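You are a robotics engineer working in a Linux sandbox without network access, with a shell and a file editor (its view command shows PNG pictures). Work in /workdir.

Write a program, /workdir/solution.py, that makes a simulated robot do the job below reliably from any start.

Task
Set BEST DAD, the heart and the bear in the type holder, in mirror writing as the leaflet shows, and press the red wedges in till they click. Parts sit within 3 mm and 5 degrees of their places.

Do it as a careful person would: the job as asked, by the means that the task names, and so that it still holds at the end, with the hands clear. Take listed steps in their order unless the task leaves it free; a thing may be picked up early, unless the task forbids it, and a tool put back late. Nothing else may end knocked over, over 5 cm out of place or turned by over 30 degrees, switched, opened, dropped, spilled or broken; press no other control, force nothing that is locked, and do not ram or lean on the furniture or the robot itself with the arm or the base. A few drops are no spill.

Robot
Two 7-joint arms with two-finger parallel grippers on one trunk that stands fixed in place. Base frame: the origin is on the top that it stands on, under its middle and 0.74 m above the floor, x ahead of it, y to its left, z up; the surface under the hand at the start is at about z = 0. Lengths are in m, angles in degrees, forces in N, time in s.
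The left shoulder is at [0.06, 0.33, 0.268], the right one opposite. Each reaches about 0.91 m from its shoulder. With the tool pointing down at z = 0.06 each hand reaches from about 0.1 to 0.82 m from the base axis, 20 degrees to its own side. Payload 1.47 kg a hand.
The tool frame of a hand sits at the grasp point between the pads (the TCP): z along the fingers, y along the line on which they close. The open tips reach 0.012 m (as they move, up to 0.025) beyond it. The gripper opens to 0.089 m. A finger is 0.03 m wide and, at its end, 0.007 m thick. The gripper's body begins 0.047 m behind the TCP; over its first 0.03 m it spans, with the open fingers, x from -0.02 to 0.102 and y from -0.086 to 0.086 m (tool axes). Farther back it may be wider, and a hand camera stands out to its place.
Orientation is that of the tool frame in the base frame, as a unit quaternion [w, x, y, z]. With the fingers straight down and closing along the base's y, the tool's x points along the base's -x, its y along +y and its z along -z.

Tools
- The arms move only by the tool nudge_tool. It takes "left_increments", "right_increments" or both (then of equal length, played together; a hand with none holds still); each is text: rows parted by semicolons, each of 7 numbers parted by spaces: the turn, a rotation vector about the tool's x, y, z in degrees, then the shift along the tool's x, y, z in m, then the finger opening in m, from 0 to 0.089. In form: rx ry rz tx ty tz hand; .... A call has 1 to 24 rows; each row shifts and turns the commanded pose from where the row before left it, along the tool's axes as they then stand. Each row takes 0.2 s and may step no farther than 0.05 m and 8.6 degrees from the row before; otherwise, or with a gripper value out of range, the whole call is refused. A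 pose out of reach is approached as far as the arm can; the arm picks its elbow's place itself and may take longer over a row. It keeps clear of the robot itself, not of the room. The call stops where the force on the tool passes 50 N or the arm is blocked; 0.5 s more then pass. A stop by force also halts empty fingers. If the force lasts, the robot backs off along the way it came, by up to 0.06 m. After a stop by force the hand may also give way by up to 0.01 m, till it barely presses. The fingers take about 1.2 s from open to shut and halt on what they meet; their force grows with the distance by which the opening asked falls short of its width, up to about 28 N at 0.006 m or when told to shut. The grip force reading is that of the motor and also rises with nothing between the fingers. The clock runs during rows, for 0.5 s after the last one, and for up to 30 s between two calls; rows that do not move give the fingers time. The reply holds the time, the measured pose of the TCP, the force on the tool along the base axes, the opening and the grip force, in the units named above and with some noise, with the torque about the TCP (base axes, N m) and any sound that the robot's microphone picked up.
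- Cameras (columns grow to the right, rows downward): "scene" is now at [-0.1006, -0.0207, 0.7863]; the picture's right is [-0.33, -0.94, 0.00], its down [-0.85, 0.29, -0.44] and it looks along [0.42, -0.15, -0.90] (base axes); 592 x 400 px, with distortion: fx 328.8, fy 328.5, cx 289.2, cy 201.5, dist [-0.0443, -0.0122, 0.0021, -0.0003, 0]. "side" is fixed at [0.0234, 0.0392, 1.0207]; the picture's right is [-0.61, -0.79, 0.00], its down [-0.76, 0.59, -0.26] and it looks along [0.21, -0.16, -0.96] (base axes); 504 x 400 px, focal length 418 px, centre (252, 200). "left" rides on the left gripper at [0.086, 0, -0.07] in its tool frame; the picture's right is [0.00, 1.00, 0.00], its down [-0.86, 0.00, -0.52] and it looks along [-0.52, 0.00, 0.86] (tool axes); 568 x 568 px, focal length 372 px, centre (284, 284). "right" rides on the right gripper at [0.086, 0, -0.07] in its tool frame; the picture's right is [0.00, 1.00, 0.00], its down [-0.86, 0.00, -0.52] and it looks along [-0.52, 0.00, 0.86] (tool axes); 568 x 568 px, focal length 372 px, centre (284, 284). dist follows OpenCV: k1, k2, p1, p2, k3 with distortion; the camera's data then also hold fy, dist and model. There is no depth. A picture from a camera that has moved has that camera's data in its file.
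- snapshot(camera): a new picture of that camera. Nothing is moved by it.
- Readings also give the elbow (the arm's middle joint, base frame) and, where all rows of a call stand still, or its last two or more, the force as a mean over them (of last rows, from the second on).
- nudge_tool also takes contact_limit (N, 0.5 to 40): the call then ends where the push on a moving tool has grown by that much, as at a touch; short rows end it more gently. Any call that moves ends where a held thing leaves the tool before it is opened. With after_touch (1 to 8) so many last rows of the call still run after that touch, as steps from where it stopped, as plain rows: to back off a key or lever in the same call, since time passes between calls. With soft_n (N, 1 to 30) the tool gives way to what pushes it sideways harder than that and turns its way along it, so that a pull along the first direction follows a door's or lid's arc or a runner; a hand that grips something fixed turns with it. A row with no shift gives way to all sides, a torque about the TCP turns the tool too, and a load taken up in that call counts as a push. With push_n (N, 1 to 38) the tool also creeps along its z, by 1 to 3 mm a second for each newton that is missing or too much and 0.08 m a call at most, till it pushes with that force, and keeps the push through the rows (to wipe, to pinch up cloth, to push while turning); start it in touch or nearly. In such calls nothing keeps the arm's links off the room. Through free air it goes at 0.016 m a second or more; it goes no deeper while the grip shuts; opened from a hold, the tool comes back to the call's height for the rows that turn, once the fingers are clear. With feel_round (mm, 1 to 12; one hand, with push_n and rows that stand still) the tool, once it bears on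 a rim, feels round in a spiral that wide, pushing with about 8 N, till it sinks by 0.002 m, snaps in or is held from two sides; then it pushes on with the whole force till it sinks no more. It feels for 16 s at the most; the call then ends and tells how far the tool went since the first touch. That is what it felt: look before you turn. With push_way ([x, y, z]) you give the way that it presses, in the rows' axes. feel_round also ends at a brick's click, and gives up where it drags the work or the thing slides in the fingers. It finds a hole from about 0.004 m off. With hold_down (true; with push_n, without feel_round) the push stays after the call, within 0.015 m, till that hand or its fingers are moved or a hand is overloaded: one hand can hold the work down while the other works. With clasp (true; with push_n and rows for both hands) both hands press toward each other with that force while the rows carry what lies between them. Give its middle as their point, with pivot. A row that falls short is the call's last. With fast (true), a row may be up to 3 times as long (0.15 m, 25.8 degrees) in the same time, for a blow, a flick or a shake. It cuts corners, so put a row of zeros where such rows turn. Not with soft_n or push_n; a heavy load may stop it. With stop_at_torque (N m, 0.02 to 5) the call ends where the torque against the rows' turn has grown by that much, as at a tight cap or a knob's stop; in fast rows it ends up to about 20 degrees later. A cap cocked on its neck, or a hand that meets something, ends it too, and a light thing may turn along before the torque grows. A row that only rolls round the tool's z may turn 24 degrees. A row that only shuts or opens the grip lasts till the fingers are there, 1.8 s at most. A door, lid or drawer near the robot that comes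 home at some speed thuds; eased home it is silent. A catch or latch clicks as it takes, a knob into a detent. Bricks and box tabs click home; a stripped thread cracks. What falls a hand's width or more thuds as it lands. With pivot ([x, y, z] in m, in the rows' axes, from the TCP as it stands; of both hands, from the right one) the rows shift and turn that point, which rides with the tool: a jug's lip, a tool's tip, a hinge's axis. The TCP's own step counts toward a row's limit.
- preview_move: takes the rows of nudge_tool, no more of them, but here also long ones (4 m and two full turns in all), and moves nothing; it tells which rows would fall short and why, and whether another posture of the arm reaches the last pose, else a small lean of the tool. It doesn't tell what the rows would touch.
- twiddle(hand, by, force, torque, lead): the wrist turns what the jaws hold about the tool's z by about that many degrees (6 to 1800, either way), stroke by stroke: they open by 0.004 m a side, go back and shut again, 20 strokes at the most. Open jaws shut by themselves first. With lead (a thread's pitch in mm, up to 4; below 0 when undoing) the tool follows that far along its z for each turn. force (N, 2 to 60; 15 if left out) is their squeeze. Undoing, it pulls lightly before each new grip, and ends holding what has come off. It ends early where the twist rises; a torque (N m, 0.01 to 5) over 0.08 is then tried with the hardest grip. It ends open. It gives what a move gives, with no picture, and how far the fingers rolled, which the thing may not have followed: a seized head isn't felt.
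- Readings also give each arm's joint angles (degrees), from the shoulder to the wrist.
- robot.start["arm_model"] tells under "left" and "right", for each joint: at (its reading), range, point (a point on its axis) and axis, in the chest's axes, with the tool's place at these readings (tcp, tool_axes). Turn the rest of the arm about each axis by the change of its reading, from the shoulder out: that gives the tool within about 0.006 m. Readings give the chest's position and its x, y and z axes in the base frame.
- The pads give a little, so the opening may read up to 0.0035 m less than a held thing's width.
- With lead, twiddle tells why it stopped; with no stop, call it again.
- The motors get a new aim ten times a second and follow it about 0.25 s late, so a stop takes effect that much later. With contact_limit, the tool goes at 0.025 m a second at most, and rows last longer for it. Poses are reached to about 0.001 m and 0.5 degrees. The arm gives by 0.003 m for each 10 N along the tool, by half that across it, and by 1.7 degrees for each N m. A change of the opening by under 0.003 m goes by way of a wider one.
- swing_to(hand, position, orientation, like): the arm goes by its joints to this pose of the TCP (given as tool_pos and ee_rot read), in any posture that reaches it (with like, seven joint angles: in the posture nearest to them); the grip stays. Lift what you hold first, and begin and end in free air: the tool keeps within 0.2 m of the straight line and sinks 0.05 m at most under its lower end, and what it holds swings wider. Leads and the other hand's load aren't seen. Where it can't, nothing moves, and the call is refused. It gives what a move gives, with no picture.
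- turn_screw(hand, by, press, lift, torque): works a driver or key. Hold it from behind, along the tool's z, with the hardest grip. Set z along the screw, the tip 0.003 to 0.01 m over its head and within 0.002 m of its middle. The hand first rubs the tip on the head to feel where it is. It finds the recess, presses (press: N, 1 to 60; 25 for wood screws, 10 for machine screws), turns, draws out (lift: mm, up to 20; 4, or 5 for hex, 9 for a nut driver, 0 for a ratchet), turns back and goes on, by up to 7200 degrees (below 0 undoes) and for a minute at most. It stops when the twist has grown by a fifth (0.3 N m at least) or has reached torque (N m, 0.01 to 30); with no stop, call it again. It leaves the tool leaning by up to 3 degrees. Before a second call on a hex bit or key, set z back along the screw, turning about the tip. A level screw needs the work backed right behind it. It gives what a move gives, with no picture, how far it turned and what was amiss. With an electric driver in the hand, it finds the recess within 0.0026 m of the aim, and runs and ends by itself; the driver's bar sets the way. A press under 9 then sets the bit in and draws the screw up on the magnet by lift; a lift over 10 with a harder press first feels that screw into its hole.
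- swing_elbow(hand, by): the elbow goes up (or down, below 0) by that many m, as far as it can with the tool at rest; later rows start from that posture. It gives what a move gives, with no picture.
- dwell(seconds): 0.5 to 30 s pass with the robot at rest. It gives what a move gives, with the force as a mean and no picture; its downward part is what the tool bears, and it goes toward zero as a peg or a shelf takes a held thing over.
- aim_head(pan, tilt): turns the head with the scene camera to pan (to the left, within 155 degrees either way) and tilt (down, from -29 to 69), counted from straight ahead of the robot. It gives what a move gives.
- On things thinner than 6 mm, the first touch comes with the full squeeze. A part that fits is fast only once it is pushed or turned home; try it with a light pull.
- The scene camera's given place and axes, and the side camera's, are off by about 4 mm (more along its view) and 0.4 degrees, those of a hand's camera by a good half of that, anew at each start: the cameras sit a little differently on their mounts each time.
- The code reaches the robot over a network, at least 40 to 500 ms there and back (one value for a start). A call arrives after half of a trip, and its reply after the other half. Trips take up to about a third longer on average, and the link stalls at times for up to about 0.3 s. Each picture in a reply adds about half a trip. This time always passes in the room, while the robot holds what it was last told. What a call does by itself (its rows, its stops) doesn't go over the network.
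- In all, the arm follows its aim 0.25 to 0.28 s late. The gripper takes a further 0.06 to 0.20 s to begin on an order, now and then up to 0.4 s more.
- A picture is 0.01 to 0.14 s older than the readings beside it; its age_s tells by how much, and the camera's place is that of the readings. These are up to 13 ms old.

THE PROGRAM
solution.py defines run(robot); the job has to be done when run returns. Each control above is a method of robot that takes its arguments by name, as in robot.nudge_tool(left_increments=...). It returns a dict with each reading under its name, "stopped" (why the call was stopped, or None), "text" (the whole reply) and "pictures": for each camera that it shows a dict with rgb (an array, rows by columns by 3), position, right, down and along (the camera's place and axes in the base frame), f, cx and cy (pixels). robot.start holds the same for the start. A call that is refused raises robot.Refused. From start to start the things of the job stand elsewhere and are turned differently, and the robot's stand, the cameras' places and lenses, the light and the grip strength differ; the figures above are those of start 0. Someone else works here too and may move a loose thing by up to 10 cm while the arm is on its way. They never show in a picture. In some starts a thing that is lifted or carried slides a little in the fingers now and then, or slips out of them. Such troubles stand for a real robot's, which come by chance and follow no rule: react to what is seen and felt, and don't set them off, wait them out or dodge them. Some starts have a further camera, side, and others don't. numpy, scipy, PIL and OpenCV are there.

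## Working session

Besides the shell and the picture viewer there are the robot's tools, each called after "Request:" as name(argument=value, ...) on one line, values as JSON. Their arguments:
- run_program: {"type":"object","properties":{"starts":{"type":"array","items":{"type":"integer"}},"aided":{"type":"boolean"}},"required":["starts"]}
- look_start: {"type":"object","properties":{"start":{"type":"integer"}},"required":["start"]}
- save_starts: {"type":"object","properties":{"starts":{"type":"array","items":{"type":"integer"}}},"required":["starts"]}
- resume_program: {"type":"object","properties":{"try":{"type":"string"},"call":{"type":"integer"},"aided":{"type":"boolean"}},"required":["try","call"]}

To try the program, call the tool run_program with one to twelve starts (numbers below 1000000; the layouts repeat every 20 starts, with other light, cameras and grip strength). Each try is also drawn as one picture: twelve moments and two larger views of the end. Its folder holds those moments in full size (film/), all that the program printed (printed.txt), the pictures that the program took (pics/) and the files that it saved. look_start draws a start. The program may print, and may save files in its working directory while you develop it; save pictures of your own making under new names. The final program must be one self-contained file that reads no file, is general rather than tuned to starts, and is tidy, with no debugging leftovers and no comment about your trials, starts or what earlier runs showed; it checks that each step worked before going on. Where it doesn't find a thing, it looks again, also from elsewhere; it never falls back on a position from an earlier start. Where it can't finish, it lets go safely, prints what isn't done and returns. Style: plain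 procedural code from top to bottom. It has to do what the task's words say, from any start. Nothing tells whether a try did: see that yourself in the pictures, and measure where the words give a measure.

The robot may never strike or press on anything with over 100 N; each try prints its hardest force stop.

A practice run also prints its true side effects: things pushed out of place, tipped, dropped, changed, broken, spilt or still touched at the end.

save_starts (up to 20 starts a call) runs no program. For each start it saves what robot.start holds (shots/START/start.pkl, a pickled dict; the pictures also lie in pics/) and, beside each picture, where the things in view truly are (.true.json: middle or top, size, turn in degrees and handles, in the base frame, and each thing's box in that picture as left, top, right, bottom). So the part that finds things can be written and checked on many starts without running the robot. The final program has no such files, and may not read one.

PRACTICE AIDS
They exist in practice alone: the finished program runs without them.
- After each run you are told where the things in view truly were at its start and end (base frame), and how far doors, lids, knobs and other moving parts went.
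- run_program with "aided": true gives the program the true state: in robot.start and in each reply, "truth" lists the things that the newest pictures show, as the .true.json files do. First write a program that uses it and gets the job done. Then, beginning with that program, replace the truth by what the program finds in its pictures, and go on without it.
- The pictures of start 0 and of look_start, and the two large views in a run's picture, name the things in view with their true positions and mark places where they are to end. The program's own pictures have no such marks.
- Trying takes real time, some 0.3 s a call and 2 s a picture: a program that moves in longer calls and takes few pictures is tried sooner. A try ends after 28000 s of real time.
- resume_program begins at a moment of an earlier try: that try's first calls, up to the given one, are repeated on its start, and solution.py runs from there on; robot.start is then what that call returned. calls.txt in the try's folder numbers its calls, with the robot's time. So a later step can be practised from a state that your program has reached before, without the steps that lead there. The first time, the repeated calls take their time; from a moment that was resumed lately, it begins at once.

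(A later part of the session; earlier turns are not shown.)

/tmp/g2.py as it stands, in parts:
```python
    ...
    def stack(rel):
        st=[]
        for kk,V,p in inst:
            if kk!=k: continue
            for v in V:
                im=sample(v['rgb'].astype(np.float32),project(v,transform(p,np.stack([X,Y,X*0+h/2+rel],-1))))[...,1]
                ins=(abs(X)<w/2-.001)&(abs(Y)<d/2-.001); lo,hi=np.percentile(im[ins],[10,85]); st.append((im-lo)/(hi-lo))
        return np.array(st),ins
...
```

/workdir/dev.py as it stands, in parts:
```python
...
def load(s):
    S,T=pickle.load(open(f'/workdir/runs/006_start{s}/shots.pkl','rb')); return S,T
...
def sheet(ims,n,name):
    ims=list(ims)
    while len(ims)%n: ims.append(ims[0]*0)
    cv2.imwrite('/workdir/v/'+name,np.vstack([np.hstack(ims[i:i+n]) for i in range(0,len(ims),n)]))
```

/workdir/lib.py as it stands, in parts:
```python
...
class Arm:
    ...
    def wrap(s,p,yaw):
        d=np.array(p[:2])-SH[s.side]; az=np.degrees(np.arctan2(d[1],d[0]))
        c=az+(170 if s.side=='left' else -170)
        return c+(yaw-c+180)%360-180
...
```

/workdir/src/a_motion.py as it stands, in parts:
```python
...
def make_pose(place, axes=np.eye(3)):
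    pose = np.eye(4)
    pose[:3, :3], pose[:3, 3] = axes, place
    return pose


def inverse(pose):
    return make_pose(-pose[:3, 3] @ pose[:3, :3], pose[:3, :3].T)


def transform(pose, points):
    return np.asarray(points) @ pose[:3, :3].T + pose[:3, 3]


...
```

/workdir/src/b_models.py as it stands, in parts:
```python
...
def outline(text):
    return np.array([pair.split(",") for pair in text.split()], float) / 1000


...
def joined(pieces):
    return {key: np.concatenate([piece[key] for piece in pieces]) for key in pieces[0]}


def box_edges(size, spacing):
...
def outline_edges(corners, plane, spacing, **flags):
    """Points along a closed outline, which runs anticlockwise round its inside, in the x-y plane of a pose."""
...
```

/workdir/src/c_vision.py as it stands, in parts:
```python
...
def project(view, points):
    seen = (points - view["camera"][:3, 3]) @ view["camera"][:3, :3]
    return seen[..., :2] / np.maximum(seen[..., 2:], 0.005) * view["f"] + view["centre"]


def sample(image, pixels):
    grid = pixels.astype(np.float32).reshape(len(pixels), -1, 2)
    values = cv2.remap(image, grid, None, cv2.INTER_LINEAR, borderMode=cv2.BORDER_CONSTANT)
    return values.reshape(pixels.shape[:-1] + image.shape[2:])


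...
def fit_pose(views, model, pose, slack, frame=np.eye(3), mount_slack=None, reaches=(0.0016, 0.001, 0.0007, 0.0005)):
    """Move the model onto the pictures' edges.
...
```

```bash
cd /workdir; cat src/b_models.py src/c_vision.py dev.py; cat lib.py
```

```text
# ---------------------------------------------------------------- edge models

CAMERA_MOUNT = make_pose([0.086, 0, -0.07], turn("y", -31.26) @ turn("z", 90))
CHANCE = 0.25
HOLDER_OPENINGS = [
    "-1,9.5 85,9.5 85,32.5 -1,32.5",
    "-14,-32.5 85,-32.5 85,-9.5 -14,-9.5",
    "-66,-26.5 -24.9,-26.5 -24.9,26.5 -66,26.5 -66,11.5 -84.5,11.5 -84.5,-11.5 -66,-11.5"]


def outline(text):
    return np.array([pair.split(",") for pair in text.split()], float) / 1000


def edge_rows(points, along, face, side, weight=1.0, relief=0.0, printed=False, dark_inside=False):
    values = {"along": along, "face": face, "side": side}
    flags = {"weight": weight, "relief": relief, "printed": printed, "dark_inside": dark_inside}
    return {"points": points, **{key: np.broadcast_to(value, points.shape) for key, value in values.items()},
            **{key: np.full(len(points), value) for key, value in flags.items()}}


def joined(pieces):
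    return {key: np.concatenate([piece[key] for piece in pieces]) for key in pieces[0]}


def box_edges(size, spacing):
    pieces, unit = [], np.eye(3)
    for axis in range(3):
        count = max(int(size[axis] / spacing), 2)
        line = ((np.arange(count) + 0.5) / count - 0.5)[:, None] * (size[axis] - 0.001) * unit[axis]
        for face in (unit[axis - 1], -unit[axis - 1]):
            for side in (unit[axis - 2], -unit[axis - 2]):
                pieces.append(edge_rows(line + (face + side) * size / 2, unit[axis], face, side))
    return pieces


def outline_edges(corners, plane, spacing, **flags):
    """Points along a closed outline, which runs anticlockwise round its inside, in the x-y plane of a pose."""
    closed = np.vstack([corners, corners[:1]])
    run = np.concatenate([[0], np.cumsum(np.linalg.norm(np.diff(closed, axis=0), axis=1))])
    at = np.arange(spacing / 2, run[-1], spacing)
    flat = np.stack([np.interp(at, run, closed[:, 0]), np.interp(at, run, closed[:, 1]), 0 * at], 1)
    along = np.pad(np.diff(closed, axis=0)[np.searchsorted(run, at) - 1], ((0, 0), (0, 1)))
    along = along / np.linalg.norm(along, axis=1, keepdims=True) @ plane[:3, :3].T
    return edge_rows(transform(plane, flat), along, plane[:3, 2], np.cross(along, plane[:3, 2]), printed=True, **flags)


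def holder_model():
    """The edges of the holder's top; its frame lies in the middle of that face, x to the right and y ahead."""
    rim = HOLDER_SIZE[:2] / 2 * [[-1, -1], [1, -1], [1, 1], [-1, 1]]
    return joined([outline_edges(corners, np.eye(4), 0.003) for corners in [rim] + [outline(t) for t in HOLDER_OPENINGS]])


HOLDER_MODEL = holder_model()


# ---------------------------------------------------------------- matching edge models to pictures

def make_view(picture, mount_error, width):
    """A hand camera's picture with its corrected pose, its sharp gradients and a mask of what the hand hides."""
    u, _, vt = np.linalg.svd(np.array([picture["right"], picture["down"], picture["along"]]).T)
    told = make_pose(picture["position"], u @ vt)
    view = {"told": told, "camera": nudged(told, mount_error), "rgb": picture["rgb"], "f": picture["f"],
            "centre": np.array([picture["cx"], picture["cy"]]) - 0.5, "tool": told @ inverse(CAMERA_MOUNT)}
    image = picture["rgb"].astype(np.float32)
    sharp = cv2.GaussianBlur(image, (0, 0), 0.7) - 0.8 * cv2.GaussianBlur(image, (0, 0), 3.0)
    level = cv2.GaussianBlur(image.mean(2), (0, 0), 5.0)[..., None] + 15
    view["gx"], view["gy"] = (cv2.Sobel(sharp, cv2.CV_32F, dx, 1 - dx, scale=1 / 8) / level for dx in (1, 0))
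    hidden = np.zeros(image.shape[:2], np.uint8)
    hidden[-38:] = 1
    for low, high in finger_boxes(width):
        high = np.maximum(high, [0, -1, -0.04])
        corners = box_points(np.maximum(low, [-1, -1, -0.05]), high, 1.0)
        pixels = project(view, transform(view["tool"], corners))
        cv2.fillConvexPoly(hidden, cv2.convexHull(np.round(pixels).astype(np.int32)), 1)
    view["free"] = cv2.erode(1 - hidden, np.ones((7, 7), np.uint8), borderValue=0)
    return view


def project(view, points):
    seen = (points - view["camera"][:3, 3]) @ view["camera"][:3, :3]
    return seen[..., :2] / np.maximum(seen[..., 2:], 0.005) * view["f"] + view["centre"]


def sample(image, pixels):
    grid = pixels.astype(np.float32).reshape(len(pixels), -1, 2)
    values = cv2.remap(image, grid, None, cv2.INTER_LINEAR, borderMode=cv2.BORDER_CONSTANT)
    return values.reshape(pixels.shape[:-1] + image.shape[2:])


def seen_edges(view, model, poses):
    """Model points as the view shows them at one or many poses: points, pixels, normals and weights."""
    axes, place = poses[..., :3, :3], poses[..., None, :3, 3]
    back = np.swapaxes(axes, -1, -2)
    sight = (view["camera"][:3, 3] - place) @ axes - model["points"]
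    distance = np.linalg.norm(sight, axis=-1)
    face, side = ((sight * model[key]).sum(-1) / distance for key in ("face", "side"))
    points = model["points"] - ((side > 0) * model["relief"])[..., None] * model["face"]
    placed = points @ back + place
    pixels = project(view, placed)
    along = project(view, placed + 1e-4 * model["along"] @ back) - pixels
    length = np.linalg.norm(along, axis=-1) + 1e-9
    normals = np.stack([-along[..., 1], along[..., 0]], -1) / length[..., None]
    facing = np.where(model["printed"], (face - 0.15) / 0.3, (np.maximum(face, side) - 0.02) / 0.1)
    column, row = (np.clip(np.round(pixels[..., k]), 0, view["free"].shape[1 - k] - 1).astype(int) for k in (0, 1))
    weights = np.clip(facing, 0, 1) * np.minimum(length * distance / view["f"] / 1e-4, 1) * view["free"][row, column]
    return points, pixels, normals, weights * model["weight"]


def edge_strength(gx, gy, normals, dark_inside):
    """How much the gradients look like an edge with these normals; printed edges must darken inwards."""
    across = gx * normals[..., :1] + gy * normals[..., 1:]
    lengthwise = gy * normals[..., :1] - gx * normals[..., 1:]
    plain = np.sqrt((across ** 2).sum(-1))
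    strength = np.where(dark_inside, 1.7 * across[..., 1], plain)
    return np.maximum(strength - np.sqrt((lengthwise ** 2).sum(-1)), 0), plain


def evidence(strength, dark_inside):
    return strength / (strength + np.where(dark_inside, 0.08, 0.025))


def find_edges(view, model, pose, reach):
    """Search along each seen model point's normal, up to reach (m), for the likeliest edge in the picture."""
    points, pixels, normals, weights = seen_edges(view, model, pose)
    use = weights > 0.05
    if not use.any():
        return None
    points, pixels, normals, weights = points[use], pixels[use], normals[use], weights[use]
    dark_inside = model["dark_inside"][use, None]
    span = max(reach * view["f"] / np.linalg.norm(pose[:3, 3] - view["camera"][:3, 3]), 1.0)
    steps = np.arange(-np.ceil(span) - 1, np.ceil(span) + 1.1, 0.5)
    line = pixels[:, None] + steps[:, None] * normals[:, None]
    strength, plain = edge_strength(sample(view["gx"], line), sample(view["gy"], line), normals[:, None], dark_inside)
    before, here, after = plain[:, :-4], plain[:, 2:-2], plain[:, 4:]
    peak = (here >= plain[:, 1:-3]) & (here > plain[:, 3:-1])
    offsets = steps[2:-2] + np.clip(0.5 * (after - before) / np.maximum(2 * here - before - after, 1e-6), -0.5, 0.5)
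    merit = peak * evidence(strength[:, 2:-2], dark_inside) * np.exp(-0.5 * (offsets / span) ** 2)
    best = (np.arange(len(points)), merit.argmax(1))
    return {"points": points, "normals": normals, "pixels": pixels + offsets[best][:, None] * normals,
            "merit": merit[best], "weights": weights, "span": span}


def match_score(views, model, pose):
    """Edge length that the pictures bear out beyond chance, and the share of the model's edges that they bear out."""
    found = [edges for view in views if (edges := find_edges(view, model, pose, 0.0005))]
    length = sum(edges["weights"].sum() for edges in found)
    borne = sum(edges["weights"] @ edges["merit"] for edges in found)
    return borne - CHANCE * length, borne / max(length, 20.0)


def fit_pose(views, model, pose, slack, frame=np.eye(3), mount_slack=None, reaches=(0.0016, 0.001, 0.0007, 0.0005)):
    """Move the model onto the pictures' edges.

    slack says how far the pose may be off along and about the axes of frame (m, rad). With mount_slack the error of
    the camera's mount is fitted too, and the views are corrected by it. Returns the pose and that error.
    """
    scale = np.concatenate([slack, [] if mount_slack is None else mount_slack])

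    def apply(values):
        step = values * scale
        axes = Rotation.from_rotvec(frame @ step[3:6]).as_matrix() @ pose[:3, :3]
        if mount_slack is not None:
            for view in views:
                view["camera"] = nudged(view["told"], step[6:])
        return make_pose(pose[:3, 3] + frame @ step[:3], axes)

    def misses(values, found):
        moved = apply(values)
        return np.concatenate([((project(view, transform(moved, edges["points"])) - edges["pixels"])
                                * edges["normals"]).sum(1) / edges["span"] for view, edges in found])

    values = np.zeros(len(scale))
    for reach in reaches:
        moved = apply(values)
        found = [(view, edges) for view in views if (edges := find_edges(view, model, moved, reach))]
        if not found:
            break
        trust = np.concatenate([edges["weights"] * edges["merit"] for _, edges in found])
        miss = misses(values, found)
        slopes = np.stack([misses(values + 1e-3 * unit, found) - miss for unit in np.eye(len(scale))], 1) / 1e-3
        step = np.zeros(len(scale))
        for _ in range(4):
            weighted = slopes.T * (trust / (0.25 + (miss + slopes @ step) ** 2))
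            step = -np.linalg.solve(weighted @ slopes + np.eye(len(scale)), weighted @ miss + values)
        values = values + step
    return apply(values), (values * scale)[6:]
import pickle,json,glob,time,sys
exec(''.join(open(f).read() for f in sorted(glob.glob('/workdir/src/[a-d]_*.py'))))
np.set_printoptions(precision=2,suppress=True,linewidth=180)
KN=['B','E','S','T','D','A','D','heart','bear','wedge','wedge','wedge']
def load(s):
    S,T=pickle.load(open(f'/workdir/runs/006_start{s}/shots.pkl','rb')); return S,T
HS=np.array([.005,.005,.001,.003,.003,.03]); MS=np.array([.003,.003,.005,.005,.005,.005])
def calib(S,T,side,sel=None):
    H=[t for t in T if t['name']=='type holder'][0]['centre']
    V=[make_view(p,np.zeros(6),w) for tag,sd,p,w in S if tag=='holder' and sd==side]
    if sel: V=[V[i] for i in sel]
    pose,m=fit_pose(V,HOLDER_MODEL,make_pose([H[0],H[1],0.0247],turn('z',-90)),HS,mount_slack=MS,reaches=(.005,.004,.003,.002,.001,.0007,.0005,.0005))
    return pose,m,V,H
def draw(view,model,pose,half=0.03,size=260,col=(0,255,0)):
    c=project(view,pose[:3,3]); r=half*view['f']/np.linalg.norm(pose[:3,3]-view['camera'][:3,3]); k=size/2/r
    M=np.array([[k,0,size/2-k*c[0]],[0,k,size/2-k*c[1]]]); im=cv2.warpAffine(view['rgb'][...,::-1].copy(),M,(size,size),flags=cv2.INTER_CUBIC)
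    if model is not None:
        _,px,n,w=seen_edges(view,model,pose)
        for p in px[w>0.05]: cv2.circle(im,tuple(np.round((k*p+M[:,2])*16).astype(int)),12,col,-1,cv2.LINE_AA,4)
    return im
def sheet(ims,n,name):
    ims=list(ims)
    while len(ims)%n: ims.append(ims[0]*0)
    cv2.imwrite('/workdir/v/'+name,np.vstack([np.hstack(ims[i:i+n]) for i in range(0,len(ims),n)]))
import numpy as np, cv2, pickle
from scipy.spatial.transform import Rotation as Rot
def qmat(q): return Rot.from_quat([q[1],q[2],q[3],q[0]]).as_matrix()
DOWN=np.diag([-1.,1,-1])
def rz(d): return Rot.from_euler('z',d,degrees=True).as_matrix()
def ry(d): return Rot.from_euler('y',d,degrees=True).as_matrix()
def rx(d): return Rot.from_euler('x',d,degrees=True).as_matrix()
def tool(a): return rz(a[0])@DOWN@ry(a[1])@rx(a[2])
SH={'left':np.array([0.06,0.33]),'right':np.array([0.06,-0.33])}
class Arm:
    def __init__(s,robot,side):
        s.r=robot;s.side=side;s.last=robot.start;s.a=np.zeros(3);s.w=0.089;s.sync();s.verbose=False
    def sync(s):
        s.p=np.array(s.last[s.side+'_tool_pos']);s.R=qmat(s.last[s.side+'_ee_rot'])
        e=Rot.from_matrix(s.R@DOWN).as_euler('ZYX',degrees=True)
        s.a=np.array([s.a[0]+(e[0]-s.a[0]+180)%360-180,e[1],-e[2]])
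    def wrap(s,p,yaw):
        d=np.array(p[:2])-SH[s.side]; az=np.degrees(np.arctan2(d[1],d[0]))
        c=az+(170 if s.side=='left' else -170)
        return c+(yaw-c+180)%360-180
    def okyaw(s,p,yaw,m=160):
        d=np.array(p[:2])-SH[s.side]; az=np.degrees(np.arctan2(d[1],d[0]))
        c=az+(170 if s.side=='left' else -170)
        return abs((yaw-c+180)%360-180)<m
    def go(s,p=None,a=None,w=None,step=0.045,ang=8,hold=0,**kw):
        p=s.p if p is None else np.array(p,float)
        a=s.a if a is None else np.array(list(a)+[0]*(3-len(a)),float)
        w=s.w if w is None else w
        n=int(max(1,np.ceil(np.linalg.norm(p-s.p)/step),np.ceil(np.abs(a-s.a).sum()/ang)))
        rows=[];P,R=s.p,s.R
        for k in range(1,n+1):
            P2=s.p+(p-s.p)*k/n;R2=tool(s.a+(a-s.a)*k/n)
            rows.append(list(Rot.from_matrix(R.T@R2).as_rotvec(degrees=True))+list(R.T@(P2-P))+[w]);P,R=P2,R2
        rows+=[[0]*6+[w]]*hold
        for i in range(0,len(rows),24):
            txt='; '.join(' '.join('%.5f'%v for v in r) for r in rows[i:i+24])
            s.last=s.r.nudge_tool(**{s.side+'_increments':txt},**kw)
            if s.last['stopped']: break
        s.mp=np.array(s.last[s.side+'_tool_pos']);s.mR=qmat(s.last[s.side+'_ee_rot']);s.w=w
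        s.p,s.R,s.a=p,R,a
        e=(s.mp-p)*1000;ea=Rot.from_matrix(R.T@s.mR).as_rotvec(degrees=True)
        bad=s.last['stopped'] or np.linalg.norm(e)>4 or np.linalg.norm(ea)>2
        if bad or s.verbose:
            print('go',s.side,np.round(p,4),np.round(a),'err',np.round(e,1),np.round(ea,1),'w',s.last[s.side+'_width'],s.last[s.side+'_grip_force'],'F',s.last[s.side+'_force'],(s.last['stopped'] or '')[:60],s.last['time'],[l for l in s.last['text'].split('\n') if 'sound' in l or 'short' in l or 'lick' in l])
        if bad or 'push_n' in kw: s.sync()
        return s.last
def things(r):
    t=r['truth']; t=t['things'] if isinstance(t,dict) else t
    return [x for x in t if 'size' in x]
```

```bash
cd /workdir; cat /tmp/g4.py; cat glyphs.json; cat solution.py | sed -n 120,250p; ls /tmp/*.py /tmp/*.pkl
```

```text
exec(open('/workdir/dev.py').read())
from scipy.ndimage import gaussian_filter1d
inst,sizes=pickle.load(open('/tmp/inst2.pkl','rb'))
ims=[];txt={}
SL=np.array([.002,.002,.001,.003,.003,.03])
for k in 'B E S T D A heart bear'.split():
    w,d,h=sizes[k]; h=0.021; size=np.array([w,d,h]); res=0.0001; hw=0.028 if k=='bear' else 0.0125
    g=np.arange(-hw,hw,res)+res/2; X,Y=np.meshgrid(g,g); ins=(abs(X)<w/2-.0006)&(abs(Y)<d/2-.0006)
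    II=[I for I in inst if I[0]==k]; rel=0.0013
    for it in range(3):
        st=[]
        for kk,V,p in II:
            for v in V:
                im=sample(v['rgb'].astype(np.float32),project(v,transform(p,np.stack([X,Y,X*0+h/2+rel],-1))))[...,1]
                lo,hi=np.percentile(im[ins],[15,85]); st.append((im-lo)/(hi-lo))
        m=cv2.GaussianBlur(np.percentile(st,65,axis=0),(0,0),1); mask=np.uint8((m<0.45)&ins)
        mask=cv2.morphologyEx(mask,cv2.MORPH_OPEN,np.ones((3,3)))
        cs,hier=cv2.findContours(mask,cv2.RETR_CCOMP,cv2.CHAIN_APPROX_NONE); polys=[]
        for c,hh in zip(cs,hier[0]):
            if cv2.contourArea(c)<(600 if k!='bear' else 5000): continue
            P=g[c[:,0,:]]; P=gaussian_filter1d(P,1.5,axis=0,mode='wrap')
            area=np.sum(P[:,0]*np.roll(P[:,1],-1)-P[:,1]*np.roll(P[:,0],-1))
            if (area>0)!=(hh[3]<0): P=P[::-1]
            polys.append(P)
        def model(polys,rel,sp=0.001): return joined(box_edges(size,0.001)+[outline_edges(P,make_pose([0,0,h/2+rel]),sp,relief=rel,dark_inside=True) for P in polys])
        M=model(polys,rel)
        for I in II: I[2],_=fit_pose(I[1],M,I[2],SL,reaches=(.001,.0007,.0005))
    def simp(P,grow):
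        t=np.roll(P,-3,0)-np.roll(P,3,0); t/=np.linalg.norm(t,axis=1,keepdims=True); Q=P+grow*np.stack([t[:,1],-t[:,0]],1)
        return np.round(cv2.approxPolyDP((Q*1000).astype(np.float32)[:,None],0.3 if k=='bear' else 0.2,True)[:,0].astype(float),1)/1000
    sc={}
    for rel in (.001,.0013,.0016):
      for grow in (-.00015,-.00005,.00005,.00015):
        M=model([simp(P,grow) for P in polys],rel); sc[rel,grow]=np.mean([match_score(I[1],M,I[2])[1] for I in II])
    b=max(sc,key=sc.get); print(k,b,round(sc[b],3),[round(sc[r,b[1]],3) for r in (.001,.0013,.0016)])
    grow=max((g_ for r,g_ in sc if r==.0013),key=lambda g_:sc[.0013,g_])
    Ps=[simp(P,grow) for P in polys]; M=model(Ps,.0013)
    txt[k]=[' '.join('%g,%g'%(round(x*1000,1)+0,round(y*1000,1)+0) for x,y in P) for P in Ps]
    ims+= [draw(I[1][-1],M,I[2],0.018 if k!='bear' else .04,200) for I in II[:2]]
sheet(ims,8,'a.png'); json.dump(txt,open('/workdir/glyphs.json','w')); print({k:[len(t.split()) for t in v] for k,v in txt.items()})
{"B": ["-5.3,-7.9 -3.5,-8.7 -2,-8.9 5.3,-8.9 7.1,-8.5 7.2,-7.9 5.6,-7 5.2,-3.4 5.4,6.1 6.3,7.6 7.2,8.1 7.2,8.9 -0.8,9.1 -3.1,8.8 -5.3,7.8 -6.2,5.1 -6,3.3 -5.1,1.2 -5.5,0.2 -6.9,-1.6 -7.4,-3.8 -6.9,-6.2", "0.3,1.8 -0.9,2.1 -1.7,3.1 -1.9,5.6 -1.3,6.4 -0.4,5.5 0.3,6.3 1.3,5.5 1.4,3.8", "-1,-7.4 -2.7,-6.3 -3.7,-4.2 -3.6,-2.6 -2.3,-0.8 -0.7,-0.2 1.1,-0.3 1.5,-1.1 1.7,-3.6 1.5,-6.8 0.4,-7.4"], "E": ["-6.2,-8.9 -1,-9.1 6.3,-8.8 6.2,-8.3 4.8,-7.5 4.6,-4.8 4.8,7.1 5.2,7.6 6.4,8.1 6.3,8.7 -3.1,8.9 -5.5,8.6 -5.7,5.2 -5.3,4.5 -4.6,4.7 -4.1,6.7 -3.4,7.3 -0.2,7.4 0.9,6.9 1.2,5 1,1.3 0.6,1 -2,1 -2.7,2.5 -3.5,2.8 -3.8,-1.8 -3.6,-2.5 -2.9,-2.6 -1.9,-0.9 0.8,-0.9 1.1,-1.8 1.1,-6.9 0.7,-7.4 -3.9,-7.5 -4.9,-7 -5.5,-4.6 -6.3,-4.2 -6.6,-7.3"], "S": ["5.6,-8.3 6.2,-6.8 6.1,-4.5 5.6,-3.6 4.8,-3.9 4,-6.4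 2.9,-7.2 1,-7.6 -1.6,-7.2 -2.4,-6.3 -2.8,-5.3 -2.6,-3.8 -1.9,-3 -0.2,-1.9 3.6,-0.2 5.3,1.5 6.1,3.5 5.9,5.4 5.4,6.4 3.5,8 1.3,8.7 -2.4,8.7 -4.5,8.2 -4.7,4.7 -4.3,4.3 -3.8,4.3 -3.4,4.7 -2.6,6.8 -0.6,7.5 2.1,7 2.8,6.3 3,5.4 2.2,3.8 0.6,2.8 -2.9,1.5 -4.4,0.5 -5.4,-1 -6.1,-3.9 -5.2,-6.5 -3.7,-8 -1.4,-8.9 2.6,-9"], "T": ["3.6,-9.1 3.8,-8.8 3.6,-8.3 2.2,-7.6 1.7,-6.9 2,5.9 2.7,7.1 3.6,7.3 5.1,7.1 5.6,6.5 6,4.2 6.9,3.8 7.1,4.2 7,8.3 6.7,8.6 3.4,8.8 -6.8,8.7 -7,5.4 -6.7,4 -5.9,4.3 -5.7,6.5 -5.2,7.1 -2.5,7.4 -1.8,6.8 -1.9,-6.7 -2.3,-7.7 -4,-8.2 -4.1,-8.9 0.6,-9.3"], "D": ["-5.3,-7.4 -3,-8.6 -0.7,-9 7.7,-8.8 7.6,-8.1 6.3,-7.6 5.9,-7.1 5.8,2.7 6,7.2 6.3,7.6 7.7,8 7.7,8.7 0.9,9 -1.6,8.8 -4.3,8 -6,6.7 -6.9,5.4 -7.6,3.8 -8,1.7 -8.1,-1.4 -7.3,-4.7", "-0.4,-7.4 -2.3,-6.8 -3.4,-5.2 -4,-2.6 -4.1,0.7 -3.7,3.4 -2.9,5.5 -1.1,7 1,7.3 1.9,6.6 2,-5.4 1.5,-6.9"], "A": ["8.8,-9 9,-8.4 7.5,-6.8 2.1,8.6 1.4,9.1 -1.4,9.1 -7.3,-6.6 -8.6,-7.9 -8.9,-8.7 -7.2,-9 -1.7,-8.9 -1.6,-8.4 -2.5,-7.6 -2.7,-7.1 -2.4,-5.1 -1.8,-3.7 -1.2,-3.4 3.7,-3.2 4.3,-3.4 4.9,-4.1 5.6,-6.5 5.3,-7.2 4.2,-8 4.2,-8.8 4.9,-9.1"], "heart": ["-0.4,-7.1 0.1,-7.1 1.1,-5.5 6.2,-0.9 7.8,1.3 8.1,2.8 7.9,4.8 6.9,6.2 5.4,7.3 2.6,7.2 0,5.9 -2.6,7.3 -4.6,7.4 -5.8,7 -7.3,6 -8.2,4.4 -8.4,2.7 -7.4,0.3 -2.1,-5"], "bear": ["11.2,-23.1 13.9,-20.8 14.5,-18.2 13.1,-15.6 10,-13.5 10.5,-9.5 14.6,-8 16.5,-6 16.9,-4.2 16,-2 14.4,-0.5 12.8,0.1 9.3,0.4 9.4,1.3 8.7,1.2 9,0.3 8.4,0.1 6.8,2 9.3,4.8 10.7,7.5 11.1,10.5 10.4,13.8 12.4,17.3 12,19.3 10.9,20.9 8.7,21.8 6.8,21.6 4.1,19.3 -0.2,19.9 -4.1,19.5 -6.7,21.7 -9.7,21.7 -11.9,19.9 -12.4,17.4 -10.5,14.3 -11,11.3 -10.8,8.2 -9.3,5.4 -6.8,2.2 -8.7,-0.2 -11.4,0.2 -14.2,-0.4 -16.6,-3.2 -16.6,-5.5 -15.7,-7.1 -14.3,-8.2 -11.2,-9.1 -10.6,-10.7 -11.9,-13.9 -14.6,-17.1 -14.8,-18.7 -14.3,-20.4 -12.4,-22.6 -10,-23.3 -8.4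,-23.4 -6,-22.6 -3.3,-20.3 -0.1,-20.8 3.1,-20.4 6.8,-23.2 9.5,-23.5"]}from scipy.spatial.transform import Rotation as Rot
def qmat(q): return Rot.from_quat([q[1],q[2],q[3],q[0]]).as_matrix()
DOWN=np.diag([-1.,1,-1])
def rz(d): return Rot.from_euler('z',d,degrees=True).as_matrix()
def ry(d): return Rot.from_euler('y',d,degrees=True).as_matrix()
def rx(d): return Rot.from_euler('x',d,degrees=True).as_matrix()
def tool(a): return rz(a[0])@DOWN@ry(a[1])@rx(a[2])
SH={'left':np.array([0.06,0.33]),'right':np.array([0.06,-0.33])}
class Arm:
    def __init__(s,robot,side):
        s.r=robot;s.side=side;s.last=robot.start;s.a=np.zeros(3);s.w=0.089;s.sync();s.verbose=False
    def sync(s):
        s.p=np.array(s.last[s.side+'_tool_pos']);s.R=qmat(s.last[s.side+'_ee_rot'])
        e=Rot.from_matrix(s.R@DOWN).as_euler('ZYX',degrees=True)
        s.a=np.array([s.a[0]+(e[0]-s.a[0]+180)%360-180,e[1],-e[2]])
    def wrap(s,p,yaw):
        d=np.array(p[:2])-SH[s.side]; az=np.degrees(np.arctan2(d[1],d[0]))
        c=az+(170 if s.side=='left' else -170)
        return c+(yaw-c+180)%360-180
    def okyaw(s,p,yaw,m=160):
        d=np.array(p[:2])-SH[s.side]; az=np.degrees(np.arctan2(d[1],d[0]))
        c=az+(170 if s.side=='left' else -170)
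        return abs((yaw-c+180)%360-180)<m
    def go(s,p=None,a=None,w=None,step=0.045,ang=8,hold=0,**kw):
        p=s.p if p is None else np.array(p,float)
        a=s.a if a is None else np.array(list(a)+[0]*(3-len(a)),float)
        w=s.w if w is None else w
        n=int(max(1,np.ceil(np.linalg.norm(p-s.p)/step),np.ceil(np.abs(a-s.a).sum()/ang)))
        rows=[];P,R=s.p,s.R
        for k in range(1,n+1):
            P2=s.p+(p-s.p)*k/n;R2=tool(s.a+(a-s.a)*k/n)
            rows.append(list(Rot.from_matrix(R.T@R2).as_rotvec(degrees=True))+list(R.T@(P2-P))+[w]);P,R=P2,R2
        rows+=[[0]*6+[w]]*hold
        for i in range(0,len(rows),24):
            txt='; '.join(' '.join('%.5f'%v for v in r) for r in rows[i:i+24])
            s.last=s.r.nudge_tool(**{s.side+'_increments':txt},**kw)
            if s.last['stopped']: break
        s.mp=np.array(s.last[s.side+'_tool_pos']);s.mR=qmat(s.last[s.side+'_ee_rot']);s.w=w
        s.p,s.R,s.a=p,R,a
        e=(s.mp-p)*1000;ea=Rot.from_matrix(R.T@s.mR).as_rotvec(degrees=True)
        bad=s.last['stopped'] or np.linalg.norm(e)>4 or np.linalg.norm(ea)>2
        if bad or s.verbose:
            print('go',s.side,np.round(p,4),np.round(a),'err',np.round(e,1),np.round(ea,1),'w',s.last[s.side+'_width'],s.last[s.side+'_grip_force'],'F',s.last[s.side+'_force'],(s.last['stopped'] or '')[:60],s.last['time'],[l for l in s.last['text'].split('\n') if 'sound' in l or 'short' in l or 'lick' in l])
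        if bad or 'push_n' in kw: s.sync()
        return s.last
def things(r):
    t=r['truth']; t=t['things'] if isinstance(t,dict) else t
    return [x for x in t if 'size' in x]
def run(robot):
    A={s:Arm(robot,s) for s in('left','right')}
    T=things(robot.start); shots=[]; rng=np.random.default_rng(int(robot.start['left_tool_pos'][0]*1e4))
    lf=[t for t in T if t['name']=='type leaflet'][0]
    job=dict(hands={s:dict(shoulder=SH[s]) for s in SH},leaflet=make_pose([*lf['centre'][:2],0],rz(lf['yaw']))@make_pose([0,-0.0965,0]))
    def snap(a,tag):
        r=robot.snapshot(camera=a.side); shots.append((tag,a.side,r['pictures'][a.side],a.last[a.side+'_width']))
    def park(a):
        a.go([a.p[0],a.p[1],max(a.p[2],0.31 if a.p[2]>0.2 else 0.2)],hold=1); sg=1 if a.side=='left' else -1
        a.go([0.33,0.45*sg,0.31],[90*sg],0.089,hold=1)
    for a in A.values(): park(a)
    H=np.array([t for t in T if t['name']=='type holder'][0]['centre'])
    for side,a in A.items():
        sg=1 if side=='left' else -1
        for y in (0.36,0.2,0.04):
            a.go([0.29,(y+0.1)*sg,0.30],[90*sg,14],hold=1); snap(a,'survey')
        a.go([H[0],H[1],0.25],hold=1)
        for y,pt,z in((90,0,0.10),(180,20,0.13),(270,0,0.10),(180,-10,0.07)):
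            a.go(H*[1,1,0]+rz(y*sg)@[0.02,0,z],[y*sg,pt],hold=1); snap(a,'holder')
        for i,t in enumerate(T):
            if t['name'][:4] in('type','sett'): continue
            c=np.array(t['centre']); d={s:np.linalg.norm(c[:2]-SH[s]) for s in SH}
            if min(d,key=lambda s:abs(d[s]-0.43))!=side: continue
            y0=rng.uniform(0,360); views=[]
            for k,(dy,pitch,back,up) in enumerate([(0,0,0.015,0.06),(180,0,0.015,0.06),(90,20,0.03,0.06),(270,0,0.015,0.06)]):
                y=a.wrap(c,y0+dy); p=c+rz(y)@[back,0,up]
                if not a.okyaw(c,y,150): continue
                if room_clearance(job,transform(tool_pose(p,y,pitch),hand_points(0.089)))<0.005: continue
                views.append((y,pitch,p))
            for y,pitch,p in sorted(views[:3],key=lambda v:v[0]):
                hi=0.2 if max(a.p[0],p[0])>H[0]+0.07 else 0.1
                if hi>0.1 or np.linalg.norm(p-a.p)>0.06:
                    a.go([a.p[0],a.p[1],hi],hold=1); a.go([p[0],p[1],hi],[y,pitch],hold=1)
                a.go(p,[y,pitch],hold=2); snap(a,(i,t))
                if 'reach' in a.last['text']: 
                    break
        if side=='left':
            print(robot.preview_move(left_increments='0 0 0 0 0 -0.1 0.05; 0 0 30 0 0 0 0.05'))
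            print(robot.preview_move(left_increments='0 0 0 0 0 -0.1 0.05; 0 0 0 1.0 0 0 0.05'))
        park(a)
    pickle.dump((shots,T),open('shots.pkl','wb'))
    print('\n'*3000)
/tmp/c.py
/tmp/g.py
/tmp/g2.py
/tmp/g3.py
/tmp/g4.py
/tmp/glyph.pkl
/tmp/h.py
/tmp/inst.pkl
/tmp/inst2.pkl
/tmp/m.py
```

View /workdir/start0/pics/000_scene.png

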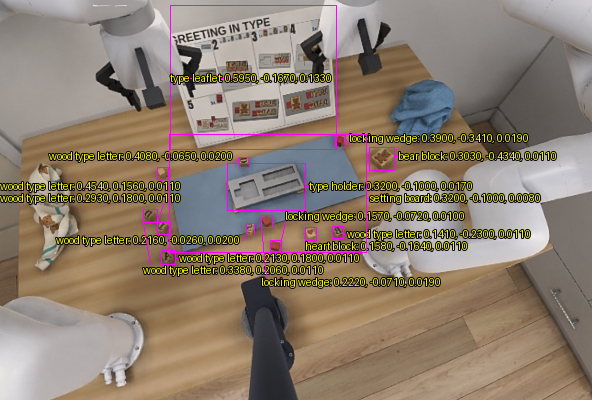

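View /workdir/v/a.png

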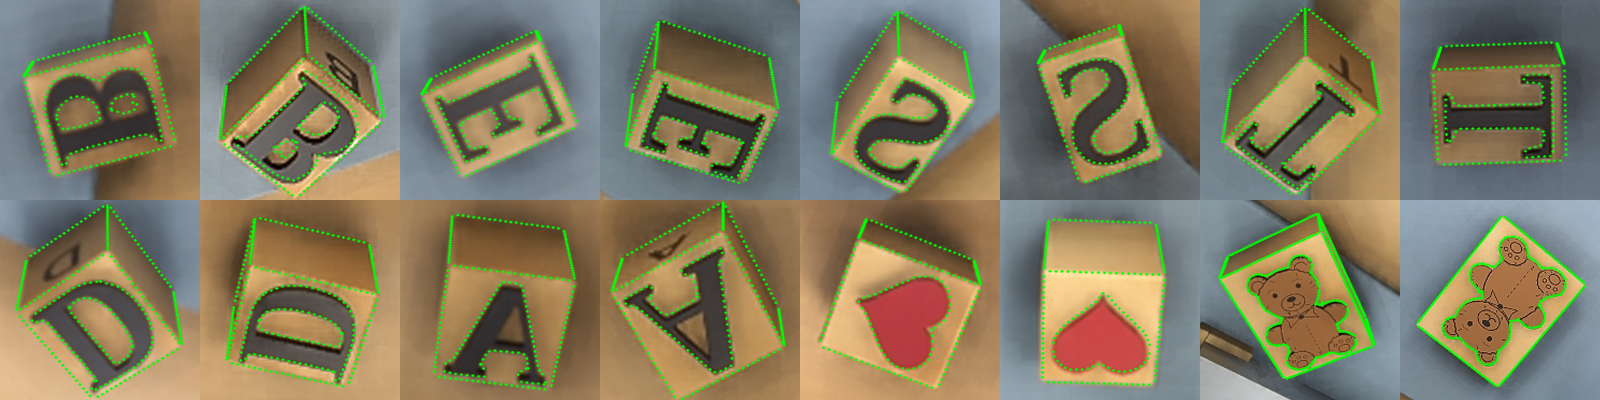

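```bash
cd /workdir; cat > /tmp/g5.py <<'EOF'
exec(open('/workdir/dev.py').read())
inst,sizes=pickle.load(open('/tmp/inst2.pkl','rb'))
G=json.load(open('/workdir/glyphs.json'))
SL=np.array([.002,.002,.001,.003,.003,.03])
ims=[];ims2=[]
for k in 'B E S T D A heart'.split():
    w,d,h=sizes[k]; h=0.021; size=np.array([w,d,h]); res=0.0001; hw=0.0125
    g=np.arange(-hw,hw,res)+res/2; X,Y=np.meshgrid(g,-g); ins=(abs(X)<w/2-.0006)&(abs(Y)<d/2-.0006)
    II=[I for I in inst if I[0]==k]; rel=0.0015
    M=joined(box_edges(size,0.001)+[outline_edges(outline(t),make_pose([0,0,h/2+rel]),0.001,relief=rel,dark_inside=True) for t in G[k]])
    st=[];fr=[]
    for I in II:
        p,_=fit_pose(I[1],M,I[2],SL,reaches=(.001,.0007,.0005))
        for v in I[1]:
            im=sample(v['rgb'].astype(np.float32),project(v,transform(p,np.stack([X,Y,X*0+h/2+rel],-1))))[...,1]
            lo,hi=np.percentile(im[ins],[15,85]); st.append((im-lo)/(hi-lo))
            c=transform(inverse(p),v['camera'][:3,3]); c/=np.linalg.norm(c)
            if c[1]<-0.3:
                im=sample(v['rgb'].astype(np.float32),project(v,transform(p,np.stack([X,X*0-d/2,Y],-1))))[...,1]
                fr.append(im/np.median(im[ins]))
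    m=np.percentile(st,75,axis=0)
    im=cv2.cvtColor(np.uint8(np.clip(m,0,1.2)*200),cv2.COLOR_GRAY2BGR)
    for t in G[k]:
        P=outline(t); cv2.polylines(im,[np.int32(np.round(np.stack([P[:,0]+hw,hw-P[:,1]],1)/res))],True,(0,255,0),1)
    for q in range(-10,11,5):
        cv2.line(im,(125+q*10,0),(125+q*10,6),(0,0,255)); cv2.line(im,(0,125+q*10),(6,125+q*10),(0,0,255))
    ims.append(im); print(k,len(st),len(fr))
    f=np.median(fr,0) if fr else m*0
    ims2.append(cv2.cvtColor(np.uint8(np.clip(f,0,1.2)*200),cv2.COLOR_GRAY2BGR))
sheet(ims+ims2,7,'a.png')
EOF
python /tmp/g5.py
```

```text
B 9 4
E 14 4
S 12 2
T 6 1
D 29 6
A 6 1
heart 9 2
```

View /workdir/v/a.png

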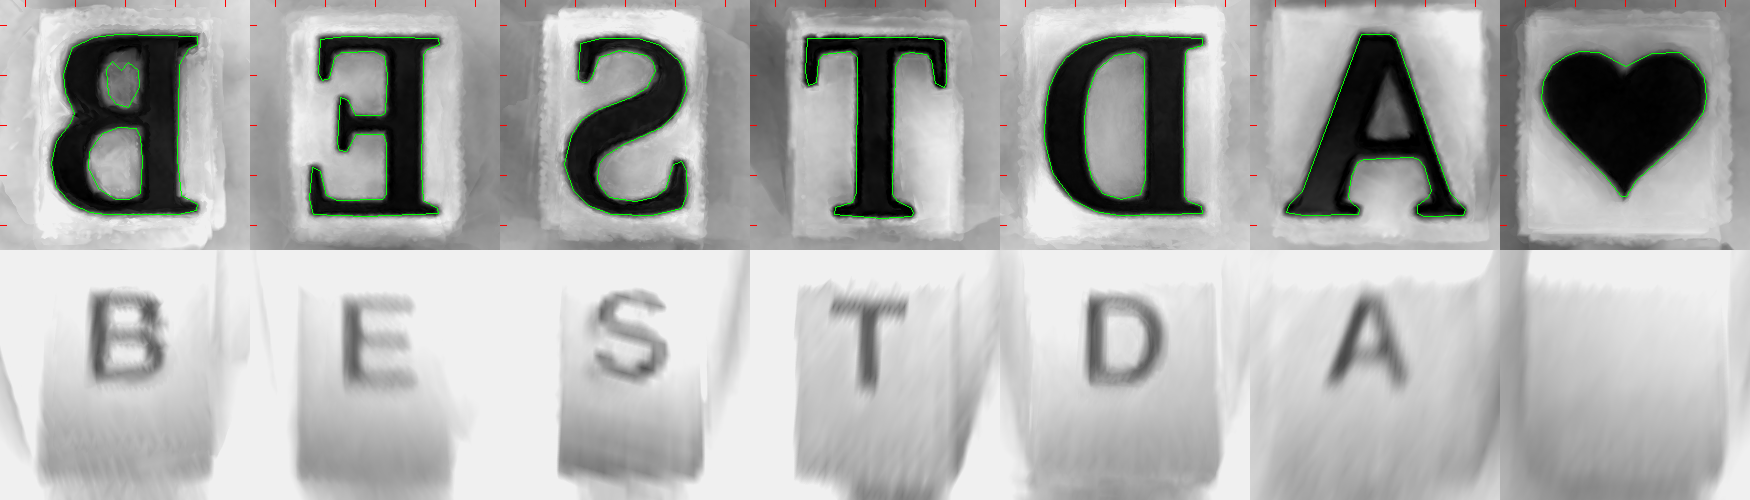

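```bash
cd /workdir; cat > /tmp/fix.py <<'EOF'
import json
G=json.load(open('/workdir/glyphs.json'))
G['B'][1]="1.3,1.5 -1,1.7 -2.2,3 -2.4,5.2 -1.6,6.8 0,7.4 1.4,7"
G['A']=[G['A'][0],"3.5,-1.5 -1,-1.5 1.2,4.3"]
G['bear']=[G['bear'][0].replace(' 9.4,1.3 8.7,1.2 9,0.3','')]
json.dump(G,open('/workdir/glyphs.json','w'))
import textwrap
out='GLYPHS = {\n'
for k,v in G.items():
    out+=f'    "{k}": ['
    items=[]
    for t in v:
        lines=textwrap.wrap(t,106)
        items.append('\n'.join('        "'+l+(' "' if i<len(lines)-1 else '"') for i,l in enumerate(lines)))
    out+='\n'+',\n'.join(items)+'],\n'
out+='''    "wedge": [f"-7,{y - 1} 7,{y - 1} 7,{y + 1} -7,{y + 1}" for y in (-6, 0, 6)]}\n'''
open('/tmp/glyphtext','w').write(out); print(out[:600])
EOF
python /tmp/fix.py
cat > /tmp/s.py <<'EOF'
exec(open('/workdir/dev.py').read())
cal=pickle.load(open('/workdir/cal.pkl','rb')); print(cal.keys())
ims=[]
for s in (5,16,17,15):
    S,T=load(s)
    for tag,side,p,w in [x for x in S if x[0]=='survey']:
        ims.append(cv2.resize(p['rgb'][...,::-1],(300,300),interpolation=cv2.INTER_AREA))
sheet(ims,6,'a.png')
EOF
python /tmp/s.py
```

```text
GLYPHS = {
    "B": [
        "-5.3,-7.9 -3.5,-8.7 -2,-8.9 5.3,-8.9 7.1,-8.5 7.2,-7.9 5.6,-7 5.2,-3.4 5.4,6.1 6.3,7.6 7.2,8.1 7.2,8.9 "
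        "-0.8,9.1 -3.1,8.8 -5.3,7.8 -6.2,5.1 -6,3.3 -5.1,1.2 -5.5,0.2 -6.9,-1.6 -7.4,-3.8 -6.9,-6.2",
        "1.3,1.5 -1,1.7 -2.2,3 -2.4,5.2 -1.6,6.8 0,7.4 1.4,7",
        "-1,-7.4 -2.7,-6.3 -3.7,-4.2 -3.6,-2.6 -2.3,-0.8 -0.7,-0.2 1.1,-0.3 1.5,-1.1 1.7,-3.6 1.5,-6.8 0.4,-7.4"],
    "E": [
        "-6.2,-8.9 -1,-9.1 6.3,-8.8 6.2,-8.3 4.8,-7.5 4.6,-4.8 4.8,7.1 5.2,7.6 6.4,8.1 6.3,8.7 -3.1,8.9 -5.5,8.6 "
        "-5.7,5.2 -5.3,4.5 -4.6,4.7 -4.1,6.7 -3.4,7.3 -0.2
dict_keys([(2, 'left'), (2, 'right'), (5, 'left'), (5, 'right'), (16, 'left'), (16, 'right'), (17, 'left'), (17, 'right'), (15, 'left'), (15, 'right'), (8, 'left'), (8, 'right')])
```

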